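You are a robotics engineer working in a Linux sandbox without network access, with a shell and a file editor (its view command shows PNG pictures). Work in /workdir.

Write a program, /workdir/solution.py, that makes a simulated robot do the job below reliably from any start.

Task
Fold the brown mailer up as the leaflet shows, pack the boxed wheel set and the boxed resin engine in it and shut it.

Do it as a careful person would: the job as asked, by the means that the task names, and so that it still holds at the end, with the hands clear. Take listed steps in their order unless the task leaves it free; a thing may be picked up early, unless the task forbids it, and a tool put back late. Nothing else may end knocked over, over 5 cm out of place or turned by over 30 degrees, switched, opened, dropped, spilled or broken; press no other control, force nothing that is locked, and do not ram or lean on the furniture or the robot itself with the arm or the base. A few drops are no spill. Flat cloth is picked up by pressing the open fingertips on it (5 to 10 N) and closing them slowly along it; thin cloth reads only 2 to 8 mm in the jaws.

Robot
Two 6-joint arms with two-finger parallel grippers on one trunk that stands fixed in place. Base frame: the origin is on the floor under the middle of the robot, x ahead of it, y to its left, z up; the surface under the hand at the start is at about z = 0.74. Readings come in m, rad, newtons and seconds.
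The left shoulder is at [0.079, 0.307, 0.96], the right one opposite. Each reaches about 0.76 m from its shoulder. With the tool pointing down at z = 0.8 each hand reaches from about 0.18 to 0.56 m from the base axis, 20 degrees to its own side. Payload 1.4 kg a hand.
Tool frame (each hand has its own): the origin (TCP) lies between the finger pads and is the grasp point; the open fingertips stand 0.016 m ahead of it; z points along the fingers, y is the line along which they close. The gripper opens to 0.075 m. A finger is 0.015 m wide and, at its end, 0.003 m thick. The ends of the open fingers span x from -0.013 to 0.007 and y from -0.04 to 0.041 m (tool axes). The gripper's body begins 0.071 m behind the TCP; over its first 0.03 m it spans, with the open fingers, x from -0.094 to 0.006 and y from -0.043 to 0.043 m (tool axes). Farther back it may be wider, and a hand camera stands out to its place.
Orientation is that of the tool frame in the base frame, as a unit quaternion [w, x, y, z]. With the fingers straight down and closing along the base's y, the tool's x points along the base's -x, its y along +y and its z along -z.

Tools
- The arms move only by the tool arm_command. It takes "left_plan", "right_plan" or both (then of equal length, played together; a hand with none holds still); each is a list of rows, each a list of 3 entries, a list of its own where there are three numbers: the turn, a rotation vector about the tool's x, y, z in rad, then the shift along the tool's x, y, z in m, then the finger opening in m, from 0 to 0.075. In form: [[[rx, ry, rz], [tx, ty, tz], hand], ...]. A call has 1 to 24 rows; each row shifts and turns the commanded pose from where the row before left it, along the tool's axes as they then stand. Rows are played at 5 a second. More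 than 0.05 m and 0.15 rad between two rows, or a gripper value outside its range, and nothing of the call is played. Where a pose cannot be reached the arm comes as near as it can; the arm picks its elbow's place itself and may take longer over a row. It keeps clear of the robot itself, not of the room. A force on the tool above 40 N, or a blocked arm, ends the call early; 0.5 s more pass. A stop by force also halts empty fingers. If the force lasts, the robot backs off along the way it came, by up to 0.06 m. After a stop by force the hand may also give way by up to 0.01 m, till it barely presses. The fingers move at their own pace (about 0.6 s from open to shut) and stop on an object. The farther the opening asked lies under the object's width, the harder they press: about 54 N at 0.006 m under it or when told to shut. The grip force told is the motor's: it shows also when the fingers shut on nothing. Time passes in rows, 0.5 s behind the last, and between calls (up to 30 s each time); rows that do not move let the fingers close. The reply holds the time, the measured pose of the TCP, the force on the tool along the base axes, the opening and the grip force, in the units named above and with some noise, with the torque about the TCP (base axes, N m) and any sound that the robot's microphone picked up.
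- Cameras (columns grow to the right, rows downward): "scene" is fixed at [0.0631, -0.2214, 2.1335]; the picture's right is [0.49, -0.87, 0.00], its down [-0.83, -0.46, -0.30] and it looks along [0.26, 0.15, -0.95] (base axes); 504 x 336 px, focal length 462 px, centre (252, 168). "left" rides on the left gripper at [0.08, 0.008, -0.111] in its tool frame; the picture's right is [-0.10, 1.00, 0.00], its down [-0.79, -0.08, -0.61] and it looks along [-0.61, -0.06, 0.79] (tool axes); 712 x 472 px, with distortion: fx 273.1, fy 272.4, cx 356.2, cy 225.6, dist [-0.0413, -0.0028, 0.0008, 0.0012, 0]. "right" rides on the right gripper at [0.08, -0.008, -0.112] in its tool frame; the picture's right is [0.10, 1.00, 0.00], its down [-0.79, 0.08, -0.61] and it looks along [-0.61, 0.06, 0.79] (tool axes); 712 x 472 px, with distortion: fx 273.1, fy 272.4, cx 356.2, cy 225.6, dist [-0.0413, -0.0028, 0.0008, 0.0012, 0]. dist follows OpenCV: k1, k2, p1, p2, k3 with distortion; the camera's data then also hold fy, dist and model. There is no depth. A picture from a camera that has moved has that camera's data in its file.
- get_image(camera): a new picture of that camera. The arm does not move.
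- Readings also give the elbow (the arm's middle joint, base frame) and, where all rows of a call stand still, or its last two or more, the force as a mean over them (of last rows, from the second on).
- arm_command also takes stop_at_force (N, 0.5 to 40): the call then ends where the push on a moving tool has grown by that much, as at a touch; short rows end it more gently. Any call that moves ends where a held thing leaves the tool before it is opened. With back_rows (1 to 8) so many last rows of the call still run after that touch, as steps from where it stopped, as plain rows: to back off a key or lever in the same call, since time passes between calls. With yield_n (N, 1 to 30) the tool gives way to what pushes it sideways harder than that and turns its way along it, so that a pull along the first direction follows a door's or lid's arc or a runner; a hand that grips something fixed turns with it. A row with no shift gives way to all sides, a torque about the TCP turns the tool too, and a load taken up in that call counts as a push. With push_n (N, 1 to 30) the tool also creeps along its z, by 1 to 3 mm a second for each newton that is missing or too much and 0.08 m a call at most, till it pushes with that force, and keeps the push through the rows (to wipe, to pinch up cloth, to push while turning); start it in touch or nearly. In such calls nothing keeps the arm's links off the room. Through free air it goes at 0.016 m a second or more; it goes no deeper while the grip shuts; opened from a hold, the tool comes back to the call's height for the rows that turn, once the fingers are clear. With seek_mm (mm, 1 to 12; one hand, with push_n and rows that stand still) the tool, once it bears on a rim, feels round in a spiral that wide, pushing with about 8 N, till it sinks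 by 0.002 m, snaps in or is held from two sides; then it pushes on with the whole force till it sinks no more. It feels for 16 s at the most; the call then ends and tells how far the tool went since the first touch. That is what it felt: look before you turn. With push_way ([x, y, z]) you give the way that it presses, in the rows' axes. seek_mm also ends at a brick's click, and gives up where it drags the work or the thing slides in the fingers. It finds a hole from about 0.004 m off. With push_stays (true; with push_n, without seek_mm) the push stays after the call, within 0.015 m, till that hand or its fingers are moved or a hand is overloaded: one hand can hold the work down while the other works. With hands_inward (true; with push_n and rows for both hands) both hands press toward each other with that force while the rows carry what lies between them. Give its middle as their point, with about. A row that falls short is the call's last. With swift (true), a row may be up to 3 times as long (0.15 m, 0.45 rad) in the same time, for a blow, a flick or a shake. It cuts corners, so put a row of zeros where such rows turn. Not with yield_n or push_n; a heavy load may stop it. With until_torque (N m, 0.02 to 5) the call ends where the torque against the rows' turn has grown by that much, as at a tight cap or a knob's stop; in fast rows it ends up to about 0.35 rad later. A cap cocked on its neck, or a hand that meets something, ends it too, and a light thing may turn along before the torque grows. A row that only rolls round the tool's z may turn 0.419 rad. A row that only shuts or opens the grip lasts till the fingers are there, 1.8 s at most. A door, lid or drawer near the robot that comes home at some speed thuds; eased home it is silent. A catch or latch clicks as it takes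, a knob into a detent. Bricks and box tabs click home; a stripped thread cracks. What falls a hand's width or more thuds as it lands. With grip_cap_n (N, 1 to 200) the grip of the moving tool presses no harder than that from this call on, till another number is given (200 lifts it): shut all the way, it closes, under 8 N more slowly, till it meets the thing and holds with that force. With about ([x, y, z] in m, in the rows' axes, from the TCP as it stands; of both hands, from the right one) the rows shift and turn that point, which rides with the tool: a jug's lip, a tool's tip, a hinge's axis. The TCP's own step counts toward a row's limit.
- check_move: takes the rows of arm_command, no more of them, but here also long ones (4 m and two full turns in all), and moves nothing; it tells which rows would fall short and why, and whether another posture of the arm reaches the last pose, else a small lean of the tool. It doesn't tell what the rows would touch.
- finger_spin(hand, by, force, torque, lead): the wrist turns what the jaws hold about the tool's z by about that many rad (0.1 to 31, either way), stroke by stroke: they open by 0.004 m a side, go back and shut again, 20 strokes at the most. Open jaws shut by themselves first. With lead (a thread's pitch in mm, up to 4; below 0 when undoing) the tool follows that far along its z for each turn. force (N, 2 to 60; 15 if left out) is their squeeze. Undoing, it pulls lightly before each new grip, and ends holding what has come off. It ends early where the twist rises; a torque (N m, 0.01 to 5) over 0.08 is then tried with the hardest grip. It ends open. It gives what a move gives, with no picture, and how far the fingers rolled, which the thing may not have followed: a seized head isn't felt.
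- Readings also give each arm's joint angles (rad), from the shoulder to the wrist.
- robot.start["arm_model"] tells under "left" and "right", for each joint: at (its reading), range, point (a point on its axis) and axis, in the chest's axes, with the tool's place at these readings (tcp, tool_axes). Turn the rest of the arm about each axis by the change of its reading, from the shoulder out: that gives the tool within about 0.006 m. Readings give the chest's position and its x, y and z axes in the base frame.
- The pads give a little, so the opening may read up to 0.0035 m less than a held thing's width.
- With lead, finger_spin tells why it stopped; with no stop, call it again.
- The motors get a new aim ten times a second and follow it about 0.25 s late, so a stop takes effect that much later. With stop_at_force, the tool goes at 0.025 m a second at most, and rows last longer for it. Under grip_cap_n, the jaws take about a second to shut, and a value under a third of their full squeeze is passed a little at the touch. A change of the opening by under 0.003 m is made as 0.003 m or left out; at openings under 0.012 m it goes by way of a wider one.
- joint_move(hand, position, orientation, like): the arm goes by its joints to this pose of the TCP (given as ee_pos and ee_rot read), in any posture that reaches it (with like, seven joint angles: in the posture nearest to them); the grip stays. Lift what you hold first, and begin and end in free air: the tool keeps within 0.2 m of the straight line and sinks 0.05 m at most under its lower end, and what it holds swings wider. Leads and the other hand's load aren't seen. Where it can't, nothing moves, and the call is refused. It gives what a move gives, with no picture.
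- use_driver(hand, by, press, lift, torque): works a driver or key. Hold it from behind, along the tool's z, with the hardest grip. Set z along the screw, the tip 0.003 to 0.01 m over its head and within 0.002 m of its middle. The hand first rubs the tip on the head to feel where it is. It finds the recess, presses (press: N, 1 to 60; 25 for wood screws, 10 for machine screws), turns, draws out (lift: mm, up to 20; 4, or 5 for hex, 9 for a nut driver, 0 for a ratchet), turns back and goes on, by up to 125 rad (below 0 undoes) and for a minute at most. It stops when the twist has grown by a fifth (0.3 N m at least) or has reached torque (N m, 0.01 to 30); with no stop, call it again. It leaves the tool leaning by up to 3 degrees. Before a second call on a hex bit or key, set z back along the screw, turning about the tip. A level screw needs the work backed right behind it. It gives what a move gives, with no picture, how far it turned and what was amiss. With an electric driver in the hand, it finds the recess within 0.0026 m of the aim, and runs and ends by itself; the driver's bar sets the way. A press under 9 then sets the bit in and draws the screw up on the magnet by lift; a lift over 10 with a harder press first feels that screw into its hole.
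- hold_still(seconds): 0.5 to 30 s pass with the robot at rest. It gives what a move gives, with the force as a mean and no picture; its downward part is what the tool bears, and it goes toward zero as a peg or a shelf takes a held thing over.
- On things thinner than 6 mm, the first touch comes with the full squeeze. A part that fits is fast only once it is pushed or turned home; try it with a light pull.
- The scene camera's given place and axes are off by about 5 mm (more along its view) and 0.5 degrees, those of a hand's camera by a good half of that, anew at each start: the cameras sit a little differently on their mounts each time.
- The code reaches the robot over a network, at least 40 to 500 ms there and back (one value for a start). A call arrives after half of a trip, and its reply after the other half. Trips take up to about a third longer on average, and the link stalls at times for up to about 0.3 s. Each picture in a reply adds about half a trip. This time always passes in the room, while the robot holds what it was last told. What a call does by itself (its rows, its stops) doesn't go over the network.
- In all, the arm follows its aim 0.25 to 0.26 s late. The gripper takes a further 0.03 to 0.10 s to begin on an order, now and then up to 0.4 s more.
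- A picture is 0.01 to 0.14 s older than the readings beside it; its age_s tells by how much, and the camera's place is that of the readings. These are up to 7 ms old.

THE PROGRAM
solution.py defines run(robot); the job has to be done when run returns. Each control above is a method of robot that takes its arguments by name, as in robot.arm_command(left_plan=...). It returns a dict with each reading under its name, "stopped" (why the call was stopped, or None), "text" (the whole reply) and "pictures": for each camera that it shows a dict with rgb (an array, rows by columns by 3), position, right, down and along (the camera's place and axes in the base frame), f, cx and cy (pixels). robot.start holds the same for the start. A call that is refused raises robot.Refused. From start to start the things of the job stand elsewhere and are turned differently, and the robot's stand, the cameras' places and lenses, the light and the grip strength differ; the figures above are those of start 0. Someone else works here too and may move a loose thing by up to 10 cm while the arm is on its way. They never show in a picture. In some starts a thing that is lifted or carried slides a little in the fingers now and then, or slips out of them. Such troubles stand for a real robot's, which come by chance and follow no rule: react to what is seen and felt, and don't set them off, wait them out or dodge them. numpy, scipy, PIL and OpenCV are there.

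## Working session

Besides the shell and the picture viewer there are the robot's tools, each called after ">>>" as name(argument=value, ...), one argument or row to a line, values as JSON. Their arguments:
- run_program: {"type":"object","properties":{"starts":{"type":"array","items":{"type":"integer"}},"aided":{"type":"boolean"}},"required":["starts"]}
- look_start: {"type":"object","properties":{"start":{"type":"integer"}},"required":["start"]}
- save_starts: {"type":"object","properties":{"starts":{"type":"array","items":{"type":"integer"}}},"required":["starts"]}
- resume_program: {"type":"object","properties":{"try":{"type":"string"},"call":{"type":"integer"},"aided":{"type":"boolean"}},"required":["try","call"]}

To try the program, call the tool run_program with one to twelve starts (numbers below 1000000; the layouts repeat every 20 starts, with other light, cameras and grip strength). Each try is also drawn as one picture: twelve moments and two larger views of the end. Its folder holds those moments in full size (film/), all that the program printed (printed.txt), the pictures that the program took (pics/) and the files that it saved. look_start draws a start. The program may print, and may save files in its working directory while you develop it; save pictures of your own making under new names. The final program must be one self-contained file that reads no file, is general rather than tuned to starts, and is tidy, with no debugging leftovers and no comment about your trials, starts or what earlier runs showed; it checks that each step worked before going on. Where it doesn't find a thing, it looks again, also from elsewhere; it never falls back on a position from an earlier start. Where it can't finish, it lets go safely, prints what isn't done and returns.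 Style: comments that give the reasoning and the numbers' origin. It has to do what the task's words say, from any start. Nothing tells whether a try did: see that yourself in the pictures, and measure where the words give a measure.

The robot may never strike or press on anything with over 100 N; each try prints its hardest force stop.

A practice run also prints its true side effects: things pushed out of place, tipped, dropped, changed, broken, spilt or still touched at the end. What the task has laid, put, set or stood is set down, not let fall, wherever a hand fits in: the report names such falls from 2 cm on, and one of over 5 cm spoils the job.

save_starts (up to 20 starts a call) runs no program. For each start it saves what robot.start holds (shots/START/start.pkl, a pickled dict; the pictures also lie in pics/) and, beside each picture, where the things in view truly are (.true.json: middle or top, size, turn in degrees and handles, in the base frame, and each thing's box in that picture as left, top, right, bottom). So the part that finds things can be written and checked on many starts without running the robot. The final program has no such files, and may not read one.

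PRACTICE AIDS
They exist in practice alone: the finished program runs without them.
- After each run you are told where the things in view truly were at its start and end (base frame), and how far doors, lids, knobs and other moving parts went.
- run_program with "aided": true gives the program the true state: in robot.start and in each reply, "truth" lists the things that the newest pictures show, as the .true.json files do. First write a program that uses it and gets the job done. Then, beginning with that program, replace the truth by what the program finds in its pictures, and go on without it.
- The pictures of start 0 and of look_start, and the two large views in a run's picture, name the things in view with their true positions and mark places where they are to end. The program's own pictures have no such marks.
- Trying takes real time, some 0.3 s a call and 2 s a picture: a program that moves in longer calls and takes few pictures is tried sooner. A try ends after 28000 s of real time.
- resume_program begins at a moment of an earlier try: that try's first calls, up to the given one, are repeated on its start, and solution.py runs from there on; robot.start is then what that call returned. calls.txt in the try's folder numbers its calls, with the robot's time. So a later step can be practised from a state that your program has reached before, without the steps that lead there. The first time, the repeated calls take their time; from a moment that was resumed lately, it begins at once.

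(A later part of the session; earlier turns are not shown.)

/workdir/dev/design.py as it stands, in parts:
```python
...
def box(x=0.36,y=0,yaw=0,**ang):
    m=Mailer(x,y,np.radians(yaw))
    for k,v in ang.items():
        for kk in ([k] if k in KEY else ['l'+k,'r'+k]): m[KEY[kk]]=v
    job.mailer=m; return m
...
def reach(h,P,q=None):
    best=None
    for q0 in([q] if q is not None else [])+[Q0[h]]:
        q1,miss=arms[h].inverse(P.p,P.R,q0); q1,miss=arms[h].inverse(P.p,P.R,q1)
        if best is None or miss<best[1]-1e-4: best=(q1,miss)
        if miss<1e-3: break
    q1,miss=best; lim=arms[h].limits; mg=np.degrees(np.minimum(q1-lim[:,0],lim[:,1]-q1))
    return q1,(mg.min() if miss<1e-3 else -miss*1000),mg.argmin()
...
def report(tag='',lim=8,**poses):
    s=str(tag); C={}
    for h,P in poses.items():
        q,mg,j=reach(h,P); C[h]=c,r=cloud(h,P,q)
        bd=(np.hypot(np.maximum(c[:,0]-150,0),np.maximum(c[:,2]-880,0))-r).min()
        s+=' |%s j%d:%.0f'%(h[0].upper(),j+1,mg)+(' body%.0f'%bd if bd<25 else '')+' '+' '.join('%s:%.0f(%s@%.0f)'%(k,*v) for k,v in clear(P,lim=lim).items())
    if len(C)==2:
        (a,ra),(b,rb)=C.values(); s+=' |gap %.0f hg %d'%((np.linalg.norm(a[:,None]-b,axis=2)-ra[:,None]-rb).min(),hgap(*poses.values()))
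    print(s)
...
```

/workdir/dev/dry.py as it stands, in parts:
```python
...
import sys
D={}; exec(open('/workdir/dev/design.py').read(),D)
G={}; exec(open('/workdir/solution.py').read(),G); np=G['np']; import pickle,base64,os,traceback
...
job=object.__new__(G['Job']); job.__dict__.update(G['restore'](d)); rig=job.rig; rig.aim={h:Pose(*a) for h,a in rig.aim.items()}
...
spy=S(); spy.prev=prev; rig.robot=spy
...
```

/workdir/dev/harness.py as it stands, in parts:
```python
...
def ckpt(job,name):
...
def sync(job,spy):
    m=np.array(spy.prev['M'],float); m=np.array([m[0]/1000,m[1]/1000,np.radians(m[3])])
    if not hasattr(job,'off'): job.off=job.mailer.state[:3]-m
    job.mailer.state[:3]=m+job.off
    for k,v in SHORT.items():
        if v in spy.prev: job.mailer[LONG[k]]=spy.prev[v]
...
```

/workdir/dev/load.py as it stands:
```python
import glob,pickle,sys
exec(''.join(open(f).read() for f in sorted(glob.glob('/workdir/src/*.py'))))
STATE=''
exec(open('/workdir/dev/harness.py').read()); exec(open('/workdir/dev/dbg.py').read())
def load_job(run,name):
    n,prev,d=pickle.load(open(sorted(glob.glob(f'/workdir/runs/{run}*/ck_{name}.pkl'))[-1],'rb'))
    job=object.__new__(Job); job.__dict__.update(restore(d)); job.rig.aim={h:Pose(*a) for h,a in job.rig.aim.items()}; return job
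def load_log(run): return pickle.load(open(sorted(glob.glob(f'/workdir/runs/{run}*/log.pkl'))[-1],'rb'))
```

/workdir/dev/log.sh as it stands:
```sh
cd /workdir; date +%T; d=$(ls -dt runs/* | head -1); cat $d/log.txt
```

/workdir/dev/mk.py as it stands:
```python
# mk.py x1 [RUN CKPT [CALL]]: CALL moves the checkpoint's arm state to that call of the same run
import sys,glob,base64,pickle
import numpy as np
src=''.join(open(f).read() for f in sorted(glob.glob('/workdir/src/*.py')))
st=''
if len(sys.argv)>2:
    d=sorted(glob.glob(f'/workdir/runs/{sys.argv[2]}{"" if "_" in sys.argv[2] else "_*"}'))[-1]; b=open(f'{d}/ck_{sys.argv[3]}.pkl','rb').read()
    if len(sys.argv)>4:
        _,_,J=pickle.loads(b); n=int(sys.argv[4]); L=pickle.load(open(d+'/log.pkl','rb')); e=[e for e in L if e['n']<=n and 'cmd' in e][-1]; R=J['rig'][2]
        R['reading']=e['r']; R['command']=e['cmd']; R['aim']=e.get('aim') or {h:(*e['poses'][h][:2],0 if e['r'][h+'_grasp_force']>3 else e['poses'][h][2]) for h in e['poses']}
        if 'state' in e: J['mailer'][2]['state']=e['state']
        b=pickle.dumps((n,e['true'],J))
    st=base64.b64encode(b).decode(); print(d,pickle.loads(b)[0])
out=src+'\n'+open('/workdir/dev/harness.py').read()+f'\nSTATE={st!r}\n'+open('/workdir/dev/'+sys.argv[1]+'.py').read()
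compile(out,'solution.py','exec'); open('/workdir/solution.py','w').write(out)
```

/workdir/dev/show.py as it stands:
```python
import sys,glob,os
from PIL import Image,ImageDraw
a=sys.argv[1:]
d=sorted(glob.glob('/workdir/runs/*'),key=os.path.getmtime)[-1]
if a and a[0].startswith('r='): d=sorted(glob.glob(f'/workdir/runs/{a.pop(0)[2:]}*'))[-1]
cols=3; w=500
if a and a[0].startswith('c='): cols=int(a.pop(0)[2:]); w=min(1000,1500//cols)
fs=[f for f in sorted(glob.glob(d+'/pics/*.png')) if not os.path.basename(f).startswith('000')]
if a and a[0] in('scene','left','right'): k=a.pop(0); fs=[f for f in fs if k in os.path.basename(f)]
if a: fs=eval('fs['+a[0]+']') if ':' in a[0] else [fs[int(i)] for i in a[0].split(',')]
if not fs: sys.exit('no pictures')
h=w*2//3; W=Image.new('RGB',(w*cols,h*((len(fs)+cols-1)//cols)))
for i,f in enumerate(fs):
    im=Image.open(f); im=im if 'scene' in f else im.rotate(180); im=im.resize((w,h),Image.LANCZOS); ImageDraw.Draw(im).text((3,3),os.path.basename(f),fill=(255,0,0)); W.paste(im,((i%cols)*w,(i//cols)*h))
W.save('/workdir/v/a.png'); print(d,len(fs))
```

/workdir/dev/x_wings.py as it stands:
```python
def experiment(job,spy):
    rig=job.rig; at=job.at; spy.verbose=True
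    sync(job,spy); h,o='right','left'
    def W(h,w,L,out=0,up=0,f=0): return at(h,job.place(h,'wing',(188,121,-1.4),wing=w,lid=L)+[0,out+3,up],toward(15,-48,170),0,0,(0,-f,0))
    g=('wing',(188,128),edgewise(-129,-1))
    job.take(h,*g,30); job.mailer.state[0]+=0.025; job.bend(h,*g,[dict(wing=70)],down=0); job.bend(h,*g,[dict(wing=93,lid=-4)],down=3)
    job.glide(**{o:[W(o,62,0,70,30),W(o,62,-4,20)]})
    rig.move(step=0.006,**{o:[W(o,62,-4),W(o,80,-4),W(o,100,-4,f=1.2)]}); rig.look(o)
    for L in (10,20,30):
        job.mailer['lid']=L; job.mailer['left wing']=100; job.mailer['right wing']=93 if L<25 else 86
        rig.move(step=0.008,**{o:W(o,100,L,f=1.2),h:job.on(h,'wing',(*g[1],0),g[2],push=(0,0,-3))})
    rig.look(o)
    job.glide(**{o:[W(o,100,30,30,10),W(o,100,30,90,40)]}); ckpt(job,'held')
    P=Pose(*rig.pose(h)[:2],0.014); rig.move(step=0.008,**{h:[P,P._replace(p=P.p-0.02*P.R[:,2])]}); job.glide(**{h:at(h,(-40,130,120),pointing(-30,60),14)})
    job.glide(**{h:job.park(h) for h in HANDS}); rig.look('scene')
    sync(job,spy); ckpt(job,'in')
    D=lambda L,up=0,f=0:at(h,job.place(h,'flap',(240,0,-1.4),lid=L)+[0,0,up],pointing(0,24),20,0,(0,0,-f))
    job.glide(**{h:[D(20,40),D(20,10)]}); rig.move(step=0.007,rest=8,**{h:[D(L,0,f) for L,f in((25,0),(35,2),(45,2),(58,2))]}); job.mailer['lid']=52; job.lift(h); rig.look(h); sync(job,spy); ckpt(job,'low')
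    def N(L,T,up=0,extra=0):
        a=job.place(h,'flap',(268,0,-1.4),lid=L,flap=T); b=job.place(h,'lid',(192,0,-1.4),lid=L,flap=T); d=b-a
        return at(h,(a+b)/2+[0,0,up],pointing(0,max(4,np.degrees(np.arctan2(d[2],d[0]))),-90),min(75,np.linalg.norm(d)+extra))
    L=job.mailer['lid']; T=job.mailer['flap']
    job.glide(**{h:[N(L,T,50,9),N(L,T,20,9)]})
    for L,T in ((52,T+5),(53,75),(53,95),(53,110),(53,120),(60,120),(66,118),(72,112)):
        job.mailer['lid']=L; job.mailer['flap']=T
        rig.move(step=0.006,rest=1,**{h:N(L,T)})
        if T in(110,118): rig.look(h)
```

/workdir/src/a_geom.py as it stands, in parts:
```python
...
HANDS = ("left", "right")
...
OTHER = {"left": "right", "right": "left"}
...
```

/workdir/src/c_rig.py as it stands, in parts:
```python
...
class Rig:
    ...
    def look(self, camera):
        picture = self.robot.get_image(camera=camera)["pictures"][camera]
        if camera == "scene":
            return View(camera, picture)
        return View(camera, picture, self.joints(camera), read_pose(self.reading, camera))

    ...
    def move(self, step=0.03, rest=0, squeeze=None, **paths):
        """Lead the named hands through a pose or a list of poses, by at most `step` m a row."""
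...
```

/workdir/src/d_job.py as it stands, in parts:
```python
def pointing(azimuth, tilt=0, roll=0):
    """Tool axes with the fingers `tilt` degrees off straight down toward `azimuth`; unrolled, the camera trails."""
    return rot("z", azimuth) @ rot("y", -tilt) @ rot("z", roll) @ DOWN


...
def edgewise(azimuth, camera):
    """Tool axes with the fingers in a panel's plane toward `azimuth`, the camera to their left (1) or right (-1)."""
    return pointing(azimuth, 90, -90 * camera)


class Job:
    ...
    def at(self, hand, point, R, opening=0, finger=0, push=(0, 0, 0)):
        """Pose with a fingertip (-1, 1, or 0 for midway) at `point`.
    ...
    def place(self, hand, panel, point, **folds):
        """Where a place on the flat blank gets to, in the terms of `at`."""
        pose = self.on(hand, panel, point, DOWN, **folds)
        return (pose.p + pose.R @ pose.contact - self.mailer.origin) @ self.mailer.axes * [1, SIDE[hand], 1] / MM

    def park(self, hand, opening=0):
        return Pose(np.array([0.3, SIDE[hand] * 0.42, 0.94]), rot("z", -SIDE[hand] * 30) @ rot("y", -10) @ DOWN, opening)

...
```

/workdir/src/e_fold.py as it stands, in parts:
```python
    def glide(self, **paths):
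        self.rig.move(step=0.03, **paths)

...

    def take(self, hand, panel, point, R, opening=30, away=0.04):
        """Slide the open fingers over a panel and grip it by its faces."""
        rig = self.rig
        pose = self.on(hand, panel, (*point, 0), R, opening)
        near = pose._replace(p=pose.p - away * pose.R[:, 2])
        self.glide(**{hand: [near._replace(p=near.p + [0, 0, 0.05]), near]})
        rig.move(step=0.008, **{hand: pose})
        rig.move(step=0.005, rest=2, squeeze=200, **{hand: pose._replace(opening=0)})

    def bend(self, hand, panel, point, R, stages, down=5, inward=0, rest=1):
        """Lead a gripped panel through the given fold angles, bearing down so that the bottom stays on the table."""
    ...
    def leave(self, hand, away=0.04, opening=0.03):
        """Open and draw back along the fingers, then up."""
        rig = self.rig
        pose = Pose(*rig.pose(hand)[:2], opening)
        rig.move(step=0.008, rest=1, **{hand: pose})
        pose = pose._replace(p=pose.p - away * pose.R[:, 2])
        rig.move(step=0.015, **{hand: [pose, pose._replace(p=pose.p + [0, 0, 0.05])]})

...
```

View /workdir/v/a.png

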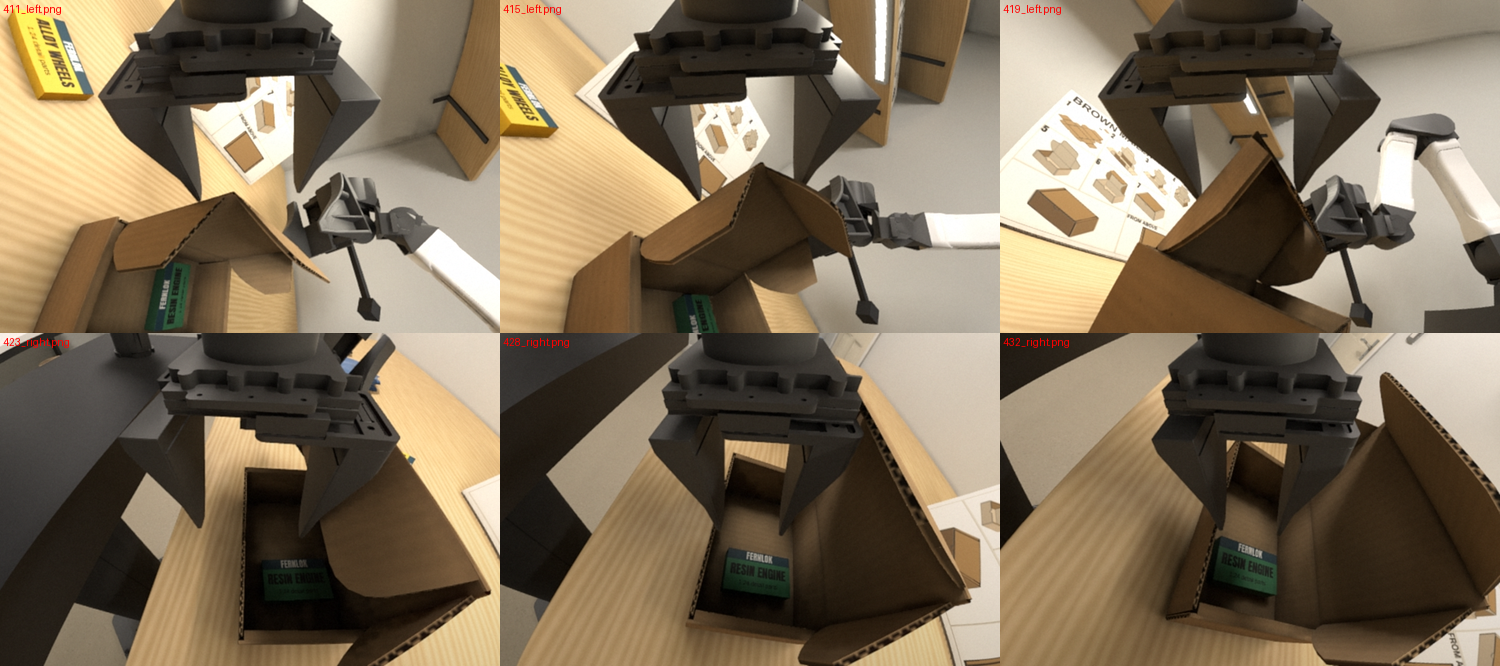

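```bash
cd /workdir && cat > dev/x1.py <<'E'
def experiment(job,spy):
    rig=job.rig; at=job.at; spy.verbose=True
    sync(job,spy)
    for h in HANDS:
        o=OTHER[h]
        H=lambda z,w,f=0:at(o,(-58,59,z),pointing(-90,42),w,0,(0,0,-f))
        job.glide(**{o:[H(130,25),H(80,25)],h:job.park(h)}); rig.move(step=0.01,squeeze=200,rest=2,**{o:[H(48,25),H(48,0)]}); rig.move(step=0.01,**{o:H(48,0,9)})
        sync(job,spy)
        def W(w,opening=45,out=0,up=0,az=-95):
            R=pointing(az,68)
            return at(h,job.place(h,'wing',(178,129+out,-4),wing=w,lid=0)+[0,0,up],R,opening,-np.sign(R[0,1]))
        job.glide(**{h:[W(-15,30,60,20,az=-108),W(-25,30,az=-108)]})
        for w,op,az in((0,30,-108),(30,35,-108),(60,50,-102),(90,56,-95),(115,54,-92),(135,42,-92)):
            job.mailer[h+' wing']=w; rig.move(step=0.007,**{h:W(w,op,az=az)})
        rig.look(h)
        P=lambda op,y=44:at(h,(48,y,121),pointing(-95,68),op)
        rig.move(step=0.007,rest=5,**{h:P(0)}); rig.move(rest=10,**{h:P(0)}); rig.look(h)
        job.mailer[h+' wing']=90
        rig.move(step=0.01,**{h:[W(135,42),W(115,54),W(90,56)]}); job.glide(**{h:[at(h,(30,150,125),pointing(-95,68),56),job.park(h)]})
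        if h=='right': break
        rig.move(step=0.015,**{o:[H(48,0),H(48,25),H(130,25)]}); job.glide(**{o:job.park(o)})
    sync(job,spy); ckpt(job,'wings'); rig.look('scene')
E
python3 dev/mk.py x1 077 packed && python3 dev/dry.py
```

```text
/workdir/runs/077_start16 304
UNREACHABLE [['j4:-37', 'j6:-18']] job.glide(**{h:[W(-15,30,60,20,az=-108),W(-25,30,a
body 99 gap 99 (2, 'l6') job.glide(**{h:[W(-15,30,60,20,az=-108),W(-25,30,a
UNREACHABLE [['j4:-12']] job.mailer[h+' wing']=w; rig.move(step=0.007,**{h:
body 99 gap 99 (2, 'l4') job.mailer[h+' wing']=w; rig.move(step=0.007,**{h:
UNREACHABLE [['j6:-6']] job.mailer[h+' wing']=w; rig.move(step=0.007,**{h:
body 99 gap 99 (2, 'l6') job.mailer[h+' wing']=w; rig.move(step=0.007,**{h:
UNREACHABLE [['j6:16']] job.mailer[h+' wing']=w; rig.move(step=0.007,**{h:
near l:T:-1(u+1@60) l:lw:2(f+1@44) job.mailer[h+' wing']=w; rig.move(step=0.007,**{h:
near l:L:-10(u+1@57) l:T:-11(u+1@69) l:lw:-9(u+1@54) rig.move(step=0.007,rest=5,**{h:P(0)}); rig.move(r
PATH right F:-5(f-1@16 row2/10) rt:3(f-1@33 row2/10) ri:3(f-1@33 row2/10) rig.move(step=0.015,**{o:[H(48,0),H(48,25),H(130,2
UNREACHABLE [['j6:-38', 'j6:-18']] job.glide(**{h:[W(-15,30,60,20,az=-108),W(-25,30,a
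body 99 gap 99 (2, 'r6') job.glide(**{h:[W(-15,30,60,20,az=-108),W(-25,30,a
UNREACHABLE [['j6:-14']] job.mailer[h+' wing']=w; rig.move(step=0.007,**{h:
body 99 gap 99 (2, 'r6') job.mailer[h+' wing']=w; rig.move(step=0.007,**{h:
UNREACHABLE [['j6:-10']] job.mailer[h+' wing']=w; rig.move(step=0.007,**{h:
body 99 gap 99 (2, 'r6') job.mailer[h+' wing']=w; rig.move(step=0.007,**{h:
UNREACHABLE [['j6:11']] job.mailer[h+' wing']=w; rig.move(step=0.007,**{h:
near r:T:-1(u-1@60) r:rw:2(f-1@44) job.mailer[h+' wing']=w; rig.move(step=0.007,**{h:
near r:L:-10(u-1@57) r:T:-11(u-1@69) r:rw:-9(u-1@54) rig.move(step=0.007,rest=5,**{h:P(0)}); rig.move(r
dry ok, 60 s
```

```bash
cd /workdir && cat > dev/d1.py <<'E'
exec(open('/workdir/dev/design.py').read())
h='left'
for x,y,yaw in((0.32,0,0),(0.36,0,0),(0.40,0,0),(0.38,0,15),(0.38,0.03,25)):
  for tilt in(45,55,65):
    box(x,y,yaw,F=88,B=90,fe=90,be=90,o=90,t=90,i=90); s=''
    for w,op,az in((-25,30,-105),(0,30,-105),(50,50,-95),(90,56,-90),(135,42,-90)):
        R=pointing(az,tilt); P=at(h,job.place(h,'wing',(178,129,-4),wing=w,lid=0),R,op,-np.sign(R[0,1])); q,mg,j=reach(h,P); s+=' j%d:%.0f'%(j+1,mg)
    job.mailer['left wing']=160
    print(x,yaw,tilt,s,end=' '); report('',left=at(h,(54,44,121),pointing(-90,tilt),16),right=at('right',(-58,59,48),pointing(-90,42)),lim=0)
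E
python3 dev/d1.py
```

```text
0.32 0 45  j6:26 j6:25 j6:44 j5:47 j5:49  |L j5:49 T:-8(palm@93) lw:-5(f-1@21) |R j3:29 F:-2(f+1@9) |gap 97 hg 63
0.32 0 55  j6:18 j6:17 j5:34 j5:36 j5:39  |L j5:39 lw:-4(f-1@20) |R j3:29 F:-2(f+1@9) |gap 106 hg 70
0.32 0 65  j6:7 j6:6 j5:23 j5:26 j5:29  |L j5:29 lw:-2(f-1@22) |R j3:29 F:-2(f+1@9) |gap 112 hg 76
0.36 0 45  j4:23 j6:23 j6:41 j5:46 j5:48  |L j5:48 T:-8(palm@93) lw:-5(f-1@21) |R j3:37 F:-2(f+1@9) |gap 97 hg 63
0.36 0 55  j6:17 j6:16 j5:33 j5:36 j5:38  |L j5:38 lw:-4(f-1@20) |R j3:37 F:-2(f+1@9) |gap 106 hg 70
0.36 0 65  j6:6 j6:5 j5:23 j5:25 j5:28  |L j5:28 lw:-2(f-1@22) |R j3:37 F:-2(f+1@9) |gap 112 hg 76
0.4 0 45  j4:15 j4:19 j6:39 j5:46 j5:47  |L j5:47 T:-8(palm@93) lw:-5(f-1@21) |R j3:47 F:-2(f+1@9) |gap 97 hg 63
0.4 0 55  j4:10 j4:14 j5:33 j5:35 j5:37  |L j5:37 lw:-4(f-1@20) |R j3:47 F:-2(f+1@9) |gap 106 hg 70
0.4 0 65  j4:-2 j4:4 j5:23 j5:25 j5:27  |L j5:27 lw:-2(f-1@22) |R j3:47 F:-2(f+1@9) |gap 112 hg 76
0.38 15 45  j6:42 j6:42 j5:48 j5:53 j5:55  |L j5:55 T:-8(palm@93) lw:-5(f-1@21) |R j6:42 F:-2(f+1@12) |gap 97 hg 63
0.38 15 55  j5:33 j5:33 j5:38 j5:44 j5:46  |L j5:46 lw:-4(f-1@20) |R j6:42 F:-2(f+1@12) |gap 106 hg 70
0.38 15 65  j5:23 j5:23 j5:28 j5:35 j5:38  |L j5:38 lw:-2(f-1@22) |R j6:42 F:-2(f+1@12) |gap 112 hg 76
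0.38 25 45  j5:45 j5:45 j3:44 j3:42 j3:48  |L j3:51 T:-8(palm@93) lw:-5(f-1@21) |R j6:32 F:-2(f+1@22) |gap 97 hg 63
0.38 25 55  j5:34 j5:34 j3:37 j3:34 j3:39  |L j3:42 lw:-4(f-1@20) |R j6:32 F:-2(f+1@22) |gap 106 hg 70
0.38 25 65  j5:24 j5:24 j3:31 j3:26 j3:30  |L j3:34 lw:-2(f-1@22) |R j6:32 F:-2(f+1@22) |gap 112 hg 76
```

```bash
cd /workdir && sed -i 's/,68)/,55)/g; s/az=-108/az=-104/g; s/,-108)/,-104)/g; s/,-102)/,-98)/; s/(90,56,-95)/(90,56,-92)/; s/,-92)):/,-90)):/; s/at(h,(48,y,121),pointing(-95/at(h,(55,y,121),pointing(-90/; s/az=-95/az=-90/; s/W(-15,30,60,20,az=-104)/W(0,30,50,0,az=-90)/' dev/x1.py && python3 dev/mk.py x1 077 packed && python3 dev/dry.py | cut -c1-100
```

```text
/workdir/runs/077_start16 304
PATH left lw:-3(f-1@4 row12/14) job.glide(**{h:[W(0,30,50,0,az=-90),W(-25,30,az=-1
body 99 gap 99 (2, 'l4') job.glide(**{h:[W(0,30,50,0,az=-90),W(-25,30,az=-1
body 99 gap 99 (2, 'l4') job.mailer[h+' wing']=w; rig.move(step=0.007,**{h:
body 99 gap 99 (7, 'l4') job.mailer[h+' wing']=w; rig.move(step=0.007,**{h:
near l:T:2(u+1@63) job.mailer[h+' wing']=w; rig.move(step=0.007,**{h:
near l:T:-2(u+1@68) l:lw:1(f+1@48) job.mailer[h+' wing']=w; rig.move(step=0.007,**{h:
near l:L:-8(u+1@54) l:T:-11(u+1@77) l:lw:-8(u+1@57) rig.move(step=0.007,rest=5,**{h:P(0)}); rig.move
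PATH right F:-5(f-1@16 row2/10) rt:3(f-1@33 row2/10) ri:3(f-1@33 row2/10) rig.move(step=0.015,**{o:[
PATH right rw:5(f+1@15 row11/13) job.glide(**{h:[W(0,30,50,0,az=-90),W(-25,30,az=-1
near r:T:2(u-1@63) job.mailer[h+' wing']=w; rig.move(step=0.007,**{h:
near r:L:1(f-1@47) r:T:-2(u-1@68) r:rw:1(f-1@48) job.mailer[h+' wing']=w; rig.move(step=0.007,**{h:
near r:L:-8(u-1@56) r:T:-11(u-1@77) r:rw:-8(u-1@57) rig.move(step=0.007,rest=5,**{h:P(0)}); rig.move
dry ok, 68 s
```

```bash
cd /workdir && sed -i 's/R=pointing(az,55)/R=pointing(az,46 if w<40 else 55)/; s/W(0,30,50,0,az=-90)/W(0,30,90,0,az=-80),W(-20,30,35,0,az=-90)/' dev/x1.py && python3 dev/mk.py x1 077 packed && python3 dev/dry.py | cut -c1-100 | grep -v near
```

```text
/workdir/runs/077_start16 304
PATH left lw:1(f-1@27 row14/15) job.glide(**{h:[W(0,30,90,0,az=-80),W(-20,30,35,0,
body 99 gap 99 (4, 'l4') job.glide(**{h:[W(0,30,90,0,az=-80),W(-20,30,35,0,
body 99 gap 99 (6, 'l4') job.mailer[h+' wing']=w; rig.move(step=0.007,**{h:
PATH right F:-5(f-1@16 row2/10) rt:3(f-1@33 row2/10) ri:3(f-1@33 row2/10) rig.move(step=0.015,**{o:[
dry ok, 68 s
```

>>> resume_program(
  try="077_start16",
  call=304,
  aided=true,
)

```text
start 16: the program ran to its end; ended at 803 s after 35 calls; force stops 0; side effects: swap mailer front is still touched; picture: runs/082_start16/film.png
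truly, at the start (base frame, m): brown mailer middle [0.39, -0.045, 0.741], turned -90.0 degrees; boxed wheel set middle [0.571, 0.189, 0.749], turned -130.0 degrees; brown mailer inside top [0.394, -0.045, 0.743], turned -90.0 degrees; boxed resin engine middle [0.573, -0.282, 0.749], turned -49.0 degrees; brown mailer right inner wall middle [0.39, -0.239, 0.741], turned to 0.0 degrees (shut 90.0, open 0.0); brown mailer right wall top middle [0.39, -0.205, 0.741], turned to 0.0 degrees (shut 90.0, open 0.0); brown mailer right front ear middle [0.303, -0.16, 0.741], turned to -0.0 degrees (shut 90.0, open 0.0); brown mailer left inner wall middle [0.389, 0.149, 0.741], turned to 0.0 degrees (shut 90.0, open 0.0); folded blue t-shirt middle [0.56, 0.653, 0.771], turned -89.0 degrees; brown mailer right outer wall middle [0.39, -0.17, 0.741], turned to -0.0 degrees (shut 90.0, open 0.0); folded blue t-shirt middle [0.563, 0.657, 0.75], turned -91.0 degrees; brown mailer left wall top middle [0.389, 0.115, 0.741], turned to 0.0 degrees (shut 90.0, open 0.0)
truly, at the end (base frame, m): brown mailer middle [0.395, -0.012, 0.742], turned -93.0 degrees; boxed wheel set middle [0.571, 0.189, 0.749], turned -130.0 degrees; brown mailer inside top [0.399, -0.013, 0.743], turned -93.0 degrees; boxed resin engine middle [0.399, -0.045, 0.752], turned 0.0 degrees; brown mailer left wall top middle [0.399, 0.078, 0.804], turned to 92.9 degrees (shut 90.0, open 0.0); brown mailer left inner wall middle [0.399, 0.074, 0.773], turned to 86.4 degrees (shut 90.0, open 0.0); brown mailer front wall middle [0.338, -0.01, 0.773], turned to 90.0 degrees (shut 90.0, open 0.0); brown mailer left outer wall middle [0.399, 0.081, 0.773], turned to 89.6 degrees (shut 90.0, open 0.0);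 brown mailer left lid wing middle [0.447, 0.09, 0.859], turned to 0.3 degrees (shut 90.0, open 0.0); brown mailer back wall middle [0.451, -0.015, 0.773], turned to 90.9 degrees (shut 90.0, open 0.0); brown mailer lid middle [0.443, -0.015, 0.859], turned to 6.8 degrees (shut 90.0, open 0.0); brown mailer right inner wall middle [0.391, -0.099, 0.773], turned to 87.1 degrees (shut 90.0, open 0.0); brown mailer right wall top middle [0.39, -0.103, 0.804], turned to 92.2 degrees (shut 90.0, open 0.0); brown mailer right outer wall middle [0.39, -0.106, 0.773], turned to 89.6 degrees (shut 90.0, open 0.0); brown mailer tuck flap middle [0.431, -0.014, 0.941], turned to 0.2 degrees (shut 90.0, open 0.0); brown mailer right lid wing middle [0.437, -0.12, 0.859], turned to 1.8 degrees (shut 90.0, open 0.0)
truly, parts that move: brown mailer right inner wall turns from 90 (shut) to 0 (open) degrees: 0 at the start, 0 to 87.1 on the way, 87.1 at the end; brown mailer right wall top turns from 90 (shut) to 0 (open) degrees: 0 at the start, 0 to 92.3 on the way, 92.2 at the end; brown mailer right front ear turns from 90 (shut) to 0 (open) degrees: -0 at the start, -0 to -0 on the way, -0 at the end; brown mailer left inner wall turns from 90 (shut) to 0 (open) degrees: 0 at the start, 0 to 86.4 on the way, 86.4 at the end; brown mailer right outer wall turns from 90 (shut) to 0 (open) degrees: -0 at the start, -0 to 89.6 on the way, 89.6 at the end; brown mailer left wall top turns from 90 (shut) to 0 (open) degrees: 0 at the start, 0 to 93 on the way, 92.9 at the end; brown mailer right lid wing turns from 90 (shut) to 0 (open) degrees: 0.4 at the start, 0.4 to 15.8 on the way, 1.8 at the end; brown mailer left lid wing turns from 90 (shut) to 0 (open) degrees: -11.4 at the start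, -11.4 to 15.1 on the way, 0.3 at the end
```

```bash
cd /workdir && sh dev/log.sh; python3 dev/show.py -6:
```

```text
21:55:54
305  L -116,432,182 F-0.0,-0.1,1.2 R -72,61,81|-49,61,81 F-0.1,-0.6,-1.1 g23/0  
306  R -61,61,46 F-0.1,0.1,0.4 g2/57 M=(400,-11,1,-1,0) resin=(406,-43,3,2,0) F=90 B=90 L=-1 
307  R -62,63,45 F-0.3,0.1,-8.1 g2/57 M=(400,-11,0,-1,0) resin=(405,-43,3,2,0) 
308  L 84,122,125|113,115,125 F0.3,-0.5,-0.8 g30/0  
309  L 67,128,121|96,120,122 F-0.1,0.2,0.3 g30/0 M=(400,-11,1,-1,0) lw=-6 L=2 
310  L 47,125,122|82,116,123 F-0.9,0.2,0.2 g36/0 M=(399,-10,2,-1,1) resin=(405,-43,4,2,1) lw=4 F=91 L=6 B=91 
311  L 36,118,120|85,112,123 F-2.0,-2.3,-0.0 g49/0 M=(399,-10,2,-1,2) resin=(405,-43,5,2,2) lw=15 L=9 
312  L 35,99,122|91,98,127 F-2.8,-3.0,-0.4 g56/0 M=(399,-10,2,0,2) resin=(404,-43,5,2,2) lw=13 L=12 
313  L 37,78,125|90,78,129 F-2.6,-3.4,-1.0 g53/0 M=(398,-10,2,0,2) resin=(404,-42,5,3,2) lw=10 L=14 
314  L 38,60,126|80,61,128 F-1.4,-2.5,-1.1 g42/0 lw=12 L=16 
315 pic left  
316  L 62,46,120 F-0.3,-0.9,0.5 M=(398,-10,2,0,1) resin=(404,-42,4,3,1) lw=4 L=6 
317  L 62,46,120 F-0.4,-0.8,0.5  
318 pic left  
319  L 28,81,131|82,81,135 F-2.1,1.3,-0.5 g54/0 M=(396,-9,3,1,2) resin=(402,-41,5,4,2) L=18 
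320  L -111,431,184 F0.0,0.1,-0.8 M=(396,-8,1,1,0) resin=(402,-40,3,4,0) F=90 L=5 lw=0 
321  R -72,60,131|-47,60,131 F0.2,-0.4,-1.1 g26/0 M=(397,-9,0,0,0) resin=(403,-41,3,3,0) 
322  R -102,412,183 F0.1,-0.3,0.7  
323  L -71,57,79|-45,57,79 F0.0,0.4,1.1 g26/0 R -102,412,183 F0.1,-0.3,0.8  
324  L -57,57,48 F0.1,0.1,0.5 g2/57 M=(398,-9,1,-1,0) resin=(404,-42,3,2,0) 
325  L -57,59,46 F-0.1,0.1,-7.7 g2/57 M=(398,-9,0,-1,0) 
326  R 75,126,124|104,119,124 F-0.5,0.0,-0.3 g30/0 M=(398,-9,1,-1,0) 
327  R 58,131,124|87,124,124 F-0.0,-0.3,-0.7 g30/0  
328  R 42,128,123|75,120,124 F-1.3,-0.2,-0.6 g33/0 rw=7 L=10 
329  R 30,121,122|79,114,125 F-1.8,-3.1,-1.5 g50/0 M=(398,-9,2,-1,1) resin=(404,-42,4,2,1) rw=13 F=91 L=15 
330  R 30,101,123|85,101,128 F-2.8,-4.0,-1.8 g55/0 resin=(403,-42,4,2,1) rw=16 L=17 
331  R 33,78,125|88,77,131 F-3.0,-3.1,-1.6 g55/0 rw=7 L=19 
332  R 33,61,124|75,62,126 F-1.6,-2.0,-1.3 g42/0 rw=11 L=20 
333 pic right  
334  R 58,49,122 F-0.3,-1.5,-0.7 M=(398,-9,1,-1,0) resin=(403,-42,4,2,0) rw=4 L=9 
335  R 58,49,122 F-0.2,-1.6,-0.7 resin=(403,-42,3,2,0) 
336 pic right  
337  R 24,83,131|80,82,136 F-2.5,1.7,-1.1 g57/0 M=(395,-12,2,-3,2) resin=(399,-44,5,0,2) L=21 
338  R -100,413,182 F-0.2,-0.2,1.1 M=(395,-12,1,-3,0) resin=(399,-45,3,0,0) F=90 L=7 rw=2 
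CKPT wings 338
339 pic scene  
CKPT end 339
/workdir/runs/082_start16 5
```

View /workdir/v/a.png

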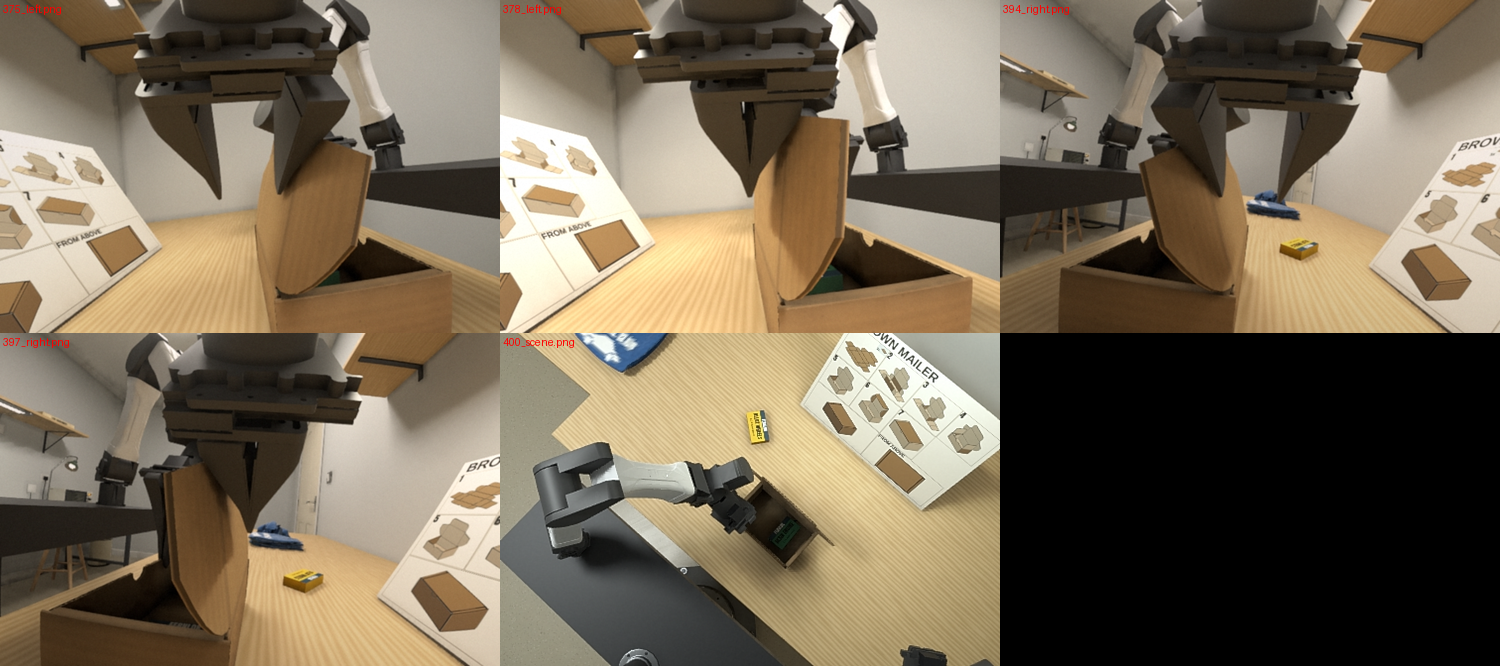

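```bash
cd /workdir && cat > dev/x1.py <<'E'
def experiment(job,spy):
    rig=job.rig; at=job.at; spy.verbose=True
    sync(job,spy)
    for h in HANDS[::-1]:
        o=OTHER[h]
        H=lambda z,w,f=0:at(o,(-58,59,z),pointing(-90,42),w,0,(0,0,-f))
        if h=='left':
            job.glide(**{o:[H(130,25),H(80,25)],h:job.park(h)}); rig.move(step=0.01,squeeze=200,rest=2,**{o:[H(48,25),H(48,0)]}); rig.move(step=0.01,**{o:H(48,0,9)})
        sync(job,spy)
        def W(w,opening=45,out=0):
            R=pointing(-90,60)
            return at(h,job.place(h,'wing',(180,124,-2),wing=w,lid=-2)+[0,out,0],R,opening,-np.sign(R[0,1]))
        job.glide(**{h:[W(75,60,100),W(75,60,35)]})
        for w,op in((90,58),(115,56),(138,44)):
            job.mailer[h+' wing']=w; rig.move(step=0.007,**{h:W(w,op)})
        rig.look(h)
        P=lambda op,y=44:at(h,(57,y,121),pointing(-90,60),op)
        rig.move(step=0.007,rest=5,**{h:P(0)}); rig.move(rest=10 if h=='right' else 40,**{h:P(0)}); rig.look(h)
        job.mailer[h+' wing']=90
        rig.move(step=0.01,**{h:[W(138,44),W(115,56),W(90,58)]}); job.glide(**{h:[W(90,58,80),job.park(h)]})
        if h=='left': break
        rig.move(step=0.015,**{o:[H(48,0),H(48,25),H(130,25)]}); job.glide(**{o:job.park(o)})
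    sync(job,spy); ckpt(job,'wings'); rig.look('scene')
E
python3 dev/mk.py x1 077 wings && python3 dev/dry.py | cut -c1-100
```

```text
/workdir/runs/077_start16 332
near r:L:-4(u-1@57) r:T:-6(u-1@73) rig.move(step=0.007,rest=5,**{h:P(0)}); rig.move(r
PATH left F:-6(f+1@20 row2/10) lt:4(f+1@33 row3/10) li:4(f+1@31 row2/10) rig.move(step=0.015,**{o:[H
near l:L:-4(u+1@59) l:T:-6(u+1@73) rig.move(step=0.007,rest=5,**{h:P(0)}); rig.move(r
dry ok, 59 s
```

>>> resume_program(
  try="077_start16",
  call=332,
  aided=true,
)

```text
start 16: the program ran to its end; ended at 869 s after 27 calls; force stops 0; side effects: swap mailer front is still touched; picture: runs/083_start16/film.png
truly, at the start (base frame, m): brown mailer middle [0.39, -0.045, 0.741], turned -90.0 degrees; boxed wheel set middle [0.571, 0.189, 0.749], turned -130.0 degrees; brown mailer inside top [0.394, -0.045, 0.743], turned -90.0 degrees; boxed resin engine middle [0.573, -0.282, 0.749], turned -49.0 degrees; brown mailer right inner wall middle [0.39, -0.239, 0.741], turned to 0.0 degrees (shut 90.0, open 0.0); brown mailer right wall top middle [0.39, -0.205, 0.741], turned to 0.0 degrees (shut 90.0, open 0.0); brown mailer right front ear middle [0.303, -0.16, 0.741], turned to -0.0 degrees (shut 90.0, open 0.0); brown mailer left inner wall middle [0.389, 0.149, 0.741], turned to 0.0 degrees (shut 90.0, open 0.0); folded blue t-shirt middle [0.56, 0.653, 0.771], turned -89.0 degrees; brown mailer right outer wall middle [0.39, -0.17, 0.741], turned to -0.0 degrees (shut 90.0, open 0.0); folded blue t-shirt middle [0.563, 0.657, 0.75], turned -91.0 degrees; brown mailer left wall top middle [0.389, 0.115, 0.741], turned to 0.0 degrees (shut 90.0, open 0.0)
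truly, at the end (base frame, m): brown mailer middle [0.396, -0.011, 0.741], turned -91.0 degrees; boxed wheel set middle [0.571, 0.189, 0.749], turned -130.0 degrees; brown mailer inside top [0.4, -0.011, 0.743], turned -91.0 degrees; boxed resin engine middle [0.402, -0.044, 0.752], turned 2.0 degrees; brown mailer right front ear middle [0.363, -0.101, 0.772], turned to 89.5 degrees (shut 90.0, open 0.0); brown mailer right wall top middle [0.395, -0.101, 0.804], turned to 92.2 degrees (shut 90.0, open 0.0); brown mailer right inner wall middle [0.395, -0.098, 0.773], turned to 87.2 degrees (shut 90.0, open 0.0); brown mailer right outer wall middle [0.395, -0.105, 0.773], turned to 89.6 degrees (shut 90.0, open 0.0); brown mailer front wall middle [0.34, -0.01, 0.773], turned to 90.1 degrees (shut 90.0, open 0.0); brown mailer right lid wing middle [0.431, -0.09, 0.861], turned to 99.5 degrees (shut 90.0, open 0.0); brown mailer back wall middle [0.453, -0.012, 0.773], turned to 89.4 degrees (shut 90.0, open 0.0); brown mailer lid middle [0.456, -0.012, 0.859], turned to -1.5 degrees (shut 90.0, open 0.0); brown mailer left inner wall middle [0.398, 0.075, 0.773], turned to 86.5 degrees (shut 90.0, open 0.0); brown mailer left wall top middle [0.398, 0.079, 0.804], turned to 92.9 degrees (shut 90.0, open 0.0); brown mailer left outer wall middle [0.398, 0.082, 0.773], turned to 89.6 degrees (shut 90.0, open 0.0); brown mailer left lid wing middle [0.434, 0.065, 0.861], turned to 103.1 degrees (shut 90.0, open 0.0)
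truly, parts that move: brown mailer right inner wall turns from 90 (shut) to 0 (open) degrees: 0 at the start, 0 to 87.2 on the way, 87.2 at the end; brown mailer right wall top turns from 90 (shut) to 0 (open) degrees: 0 at the start, 0 to 92.3 on the way, 92.2 at the end; brown mailer right front ear turns from 90 (shut) to 0 (open) degrees: -0 at the start, -0 to 89.5 on the way, 89.5 at the end; brown mailer left inner wall turns from 90 (shut) to 0 (open) degrees: 0 at the start, 0 to 86.5 on the way, 86.5 at the end; brown mailer right outer wall turns from 90 (shut) to 0 (open) degrees: -0 at the start, -0 to 89.6 on the way, 89.6 at the end; brown mailer left wall top turns from 90 (shut) to 0 (open) degrees: 0 at the start, 0 to 93 on the way, 92.9 at the end; brown mailer right lid wing turns from 90 (shut) to 0 (open) degrees: 0.4 at the start, 0.4 to 172 on the way, 99.5 at the end; brown mailer left lid wing turns from 90 (shut) to 0 (open) degrees: -11.4 at the start, -11.4 to 172 on the way, 103.1 at the end
```

```bash
cd /workdir && sh dev/log.sh; python3 dev/show.py -5:-2
```

```text
22:03:57
333  R 21,132,127|81,132,127 F-0.1,-0.1,-0.3 g60/0  
334  R 19,89,126|79,90,126 F-0.1,-1.2,-0.4 g60/0 M=(399,-11,0,-1,0) rw=88 
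335  R 19,73,124|76,74,124 F0.1,-1.4,-0.5 g57/1 M=(399,-11,1,-1,0) rw=110 
336  R 27,59,124|71,60,123 F0.8,-2.0,-0.8 g44/0 M=(399,-11,0,-1,0) rw=131 L=-2 
337 pic right M=(399,-11,1,-1,0) 
338  R 52,54,123|59,54,123 F1.4,-4.5,-3.1 g6/30 M=(400,-10,0,-1,0) rw=172 L=0 
339  R 52,54,123|59,54,123 F1.4,-4.4,-3.1 g6/30  
340 pic right  
341  R 19,87,128|75,87,128 F0.2,-1.1,-0.6 g56/0 M=(400,-10,1,-1,0) resin=(406,-43,3,2,0) rw=100 L=-2 
342  R -102,411,185 F0.2,0.1,-1.1  
343  L -69,58,130|-44,57,130 F0.1,0.4,0.2 g25/0 M=(400,-10,0,-1,0) L=-1 
344  L -112,431,183 F0.2,0.0,0.2  
345  L -111,431,183 F0.2,0.1,0.1 R -73,61,81|-47,61,81 F0.2,-0.7,-1.2 g26/0  
346  R -61,61,48 F0.1,-0.2,-0.6 g2/58 M=(396,-11,1,-1,0) resin=(402,-43,3,2,0) 
347  R -61,63,46 F-0.2,-0.3,-9.1 g2/57 M=(396,-11,0,-1,0) 
348  L 25,130,127|85,130,127 F0.2,-0.1,0.1 g60/0  
349  L 20,87,124|80,88,124 F0.0,-0.4,0.2 g60/0 lw=93 
350  L 22,70,123|79,71,122 F0.8,-1.0,-0.0 g57/0 lw=116 L=-2 
351  L 32,57,123|75,57,122 F0.7,-0.8,-0.1 g44/0 lw=137 L=-3 
352 pic left M=(396,-11,1,-1,0) 
353  L 54,51,121|61,51,121 F1.4,-3.1,-1.8 g7/39 M=(396,-11,0,-1,0) lw=172 L=-1 
354  L 54,50,121|61,50,121 F1.6,-3.2,-1.8 g7/40  
355  L 54,50,121|61,50,121 F1.6,-3.2,-1.8 g7/39 resin=(402,-44,3,2,0) 
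356 pic left  
357  L 21,84,125|79,84,124 F0.2,0.4,0.7 g59/0 lw=103 L=-2 
358  L -110,429,185 F0.1,0.1,-0.9 M=(396,-11,1,-1,0) 
CKPT wings 358
359 pic scene M=(396,-11,0,-1,0) 
CKPT end 359
/workdir/runs/083_start16 3
```

View /workdir/v/a.png

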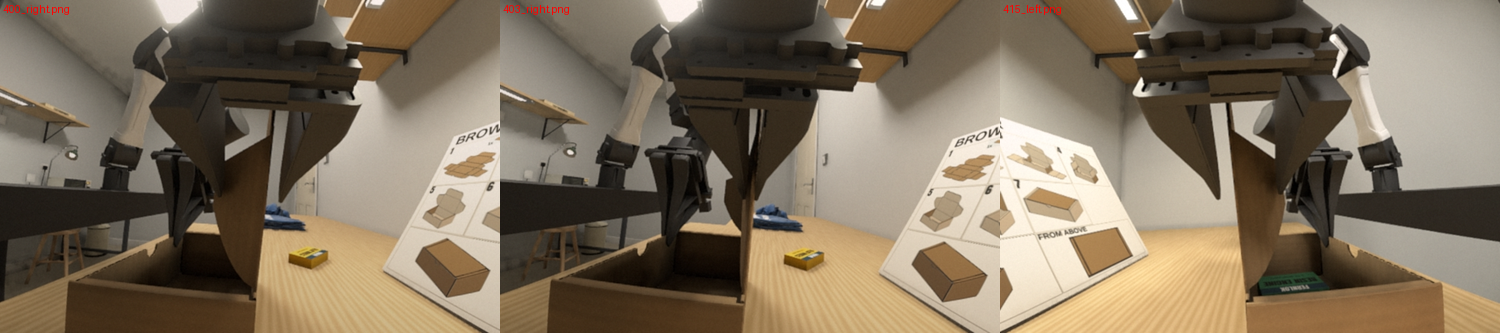

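```bash
cd /workdir && cp dev/x1.py dev/x_wings.py && cat > dev/x1.py <<'E'
def experiment(job,spy):
    rig=job.rig; at=job.at; spy.verbose=True
    sync(job,spy); h,o='left','right'
    H=lambda z,w,f=0:at(o,(-58,59,z),pointing(-90,42),w,0,(0,0,-f))
    g=('flap',(262,30),edgewise(-140,-1))
    job.take(h,*g,40); job.bend(h,*g,[dict(lid=-10,flap=50),dict(lid=-16,flap=108)],down=0,rest=12)
    job.bend(h,*g,[dict(lid=0,flap=55)],down=0)
    rig.move(step=0.015,**{o:[H(48,0),H(48,25),H(80,25)]}); job.glide(**{o:[at(o,(-58,160,100),pointing(-90,42),25),job.park(o)]})
    job.bend(h,*g,[dict(lid=30,flap=40),dict(lid=52,flap=24)],down=3,rest=8)
    job.leave(h,0.03,0.02); sync(job,spy); ckpt(job,'led')
    def N(L,T=None,off=(0,0,0),f=0,tilt=10,w=75,a=193):
        b=job.place(h,'lid',(a,0,-1.4),lid=L)
        if T:
            d=b-job.place(h,'flap',(266,0,-1.4),lid=L,flap=T); tilt=np.degrees(np.arctan2(d[2],d[0])); w=np.linalg.norm(d)
        R=pointing(0,tilt,-90)
        return at(h,b+off,R,w,np.sign(R[0,1]),(0,0,-f))
    D=lambda L,up=0,f=0:at(h,job.place(h,'flap',(241,0,-1.4),lid=L)+[0,0,up],pointing(0,30),20,0,(0,0,-f))
    L=job.mailer['lid']
    job.glide(**{h:[D(L,50),D(L,10)]})
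    for L,f in((L,0),(40,2),(55,2),(70,2)): rig.move(step=0.007,rest=1,**{h:D(L,0,f)})
    rig.move(rest=8,**{h:D(70,0,2)}); job.mailer['lid']=45; job.glide(**{h:D(45,40)}); rig.look(h); sync(job,spy); ckpt(job,'low')
    L=job.mailer['lid']
    job.glide(**{h:[N(L,None,(0,0,55),tilt=15),N(L,None,(0,0,12))]}); rig.move(step=0.005,rest=1,**{h:[N(L),N(53,f=2,tilt=5)]}); rig.look(h)
    for L,T in ((53,85),(53,100),(53,110),(53,120),(60,120),(66,118),(72,112)):
        job.mailer['lid']=L; job.mailer['flap']=T
        rig.move(step=0.006,rest=1,**{h:N(L,T,f=2)})
        if T in(110,118,112): rig.look(h)
E
python3 dev/mk.py x1 083 wings && python3 dev/dry.py | cut -c1-150
```

```text
/workdir/runs/083_start16 358
UNREACHABLE [['j4:-7', 'j4:13']] self.glide(**{hand: [near._replace(p=near.p + [0,  < job.take(h,*g,40); job.bend(h,*g,[dict(lid=-10,fla
body 99 gap 99 (7, 'l4') rig.move(step=0.008, **{hand: pose}) < job.take(h,*g,40); job.bend(h,*g,[dict(lid=-10,fla
UNREACHABLE [['j4:40', 'j4:56', 'j6:57', 'j6:54', 'j3:45', 'j3:35', 'j4:16', 'j4:-17']] self.rig.move(step=0.01, rest=rest, **{hand: path} < job.take(
body 56 gap 58 (2, 'l4') self.rig.move(step=0.01, rest=rest, **{hand: path} < job.take(h,*g,40); job.bend(h,*g,[dict(lid=-10,fla
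body 56 gap 61 (4, 'l4') self.rig.move(step=0.01, rest=rest, **{hand: path} < job.bend(h,*g,[dict(lid=0,flap=55)],down=0)
PATH right F:-5(f-1@15 row2/7) rt:5(f-1@31 row2/7) ri:5(f-1@31 row3/7) rig.move(step=0.015,**{o:[H(48,0),H(48,25),H(80,25
body 15 gap 99 (9, 'l4') self.rig.move(step=0.01, rest=rest, **{hand: path} < job.bend(h,*g,[dict(lid=30,flap=40),dict(lid=52,fl
body 17 gap 99 (5, 'l4') rig.move(step=0.008, rest=1, **{hand: pose}) < job.leave(h,0.03,0.02); sync(job,spy); ckpt(job,'l
PATH left T:1(f-1@-2 row2/6) rig.move(step=0.015, **{hand: [pose, pose._replace < job.leave(h,0.03,0.02); sync(job,spy); ckpt(job,'l
body 21 gap 99 (2, 'l4') rig.move(step=0.015, **{hand: [pose, pose._replace < job.leave(h,0.03,0.02); sync(job,spy); ckpt(job,'l
PATH left T:3(f-1@0 row17/18) job.glide(**{h:[D(L,50),D(L,10)]})
near l:T:-5(u+1@49) for L,f in((L,0),(40,2),(55,2),(70,2)): rig.move(s
PATH left T:-4(f-1@10 row10/15) L:5(f+1@0 row14/15) job.glide(**{h:[N(L,None,(0,0,55),tilt=15),N(L,Non
near l:T:4(f-1@46) job.glide(**{h:[N(L,None,(0,0,55),tilt=15),N(L,Non
dry ok, 57 s
```

```bash
cd /workdir && sed -i 's/def take(self, hand, panel, point, R, opening=30, away=0.04):/def take(self, hand, panel, point, R, opening=30, away=0.04, rise=0.05):/; s/near._replace(p=near.p + \[0, 0, 0.05\])/near._replace(p=near.p + [0, 0, rise])/' src/e_fold.py && sed -i 's/job.take(h,\*g,40)/job.take(h,*g,40,0.04,0)/; s/lid=-16,flap=108/lid=-22,flap=102/; s/lid=52,flap=24/lid=46,flap=25/' dev/x1.py && python3 dev/mk.py x1 083 wings && python3 dev/dry.py | cut -c1-120
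```

```text
/workdir/runs/083_start16 358
body 99 gap 99 (5, 'l4') self.glide(**{hand: [near._replace(p=near.p + [0,  < job.take(h,*g,40,0.04,0); job.bend(h,*g,[d
body 99 gap 99 (7, 'l4') rig.move(step=0.008, **{hand: pose}) < job.take(h,*g,40,0.04,0); job.bend(h,*g,[dict(lid=
PATH right F:-5(f-1@15 row2/7) rt:5(f-1@31 row2/7) ri:5(f-1@31 row3/7) rig.move(step=0.015,**{o:[H(48,0),H(48,25),H(80,2
PATH left T:1(f-1@-3 row3/7) rig.move(step=0.015, **{hand: [pose, pose._replace < job.leave(h,0.03,0.02); sync(job,spy);
PATH left T:2(f-1@0 row17/18) job.glide(**{h:[D(L,50),D(L,10)]})
near l:T:-10(u+1@56) for L,f in((L,0),(40,2),(55,2),(70,2)): rig.move(s
PATH left T:-4(f-1@9 row10/15) L:5(f+1@0 row14/15) job.glide(**{h:[N(L,None,(0,0,55),tilt=15),N(L,Non
near l:T:3(f-1@46) job.glide(**{h:[N(L,None,(0,0,55),tilt=15),N(L,Non
dry ok, 62 s
```

```bash
cd /workdir && sed -i 's/job.leave(h,0.03,0.02)/job.leave(h,0.036,0.02)/' dev/x1.py && python3 dev/mk.py x1 083 wings
```

```text
/workdir/runs/083_start16 358
```

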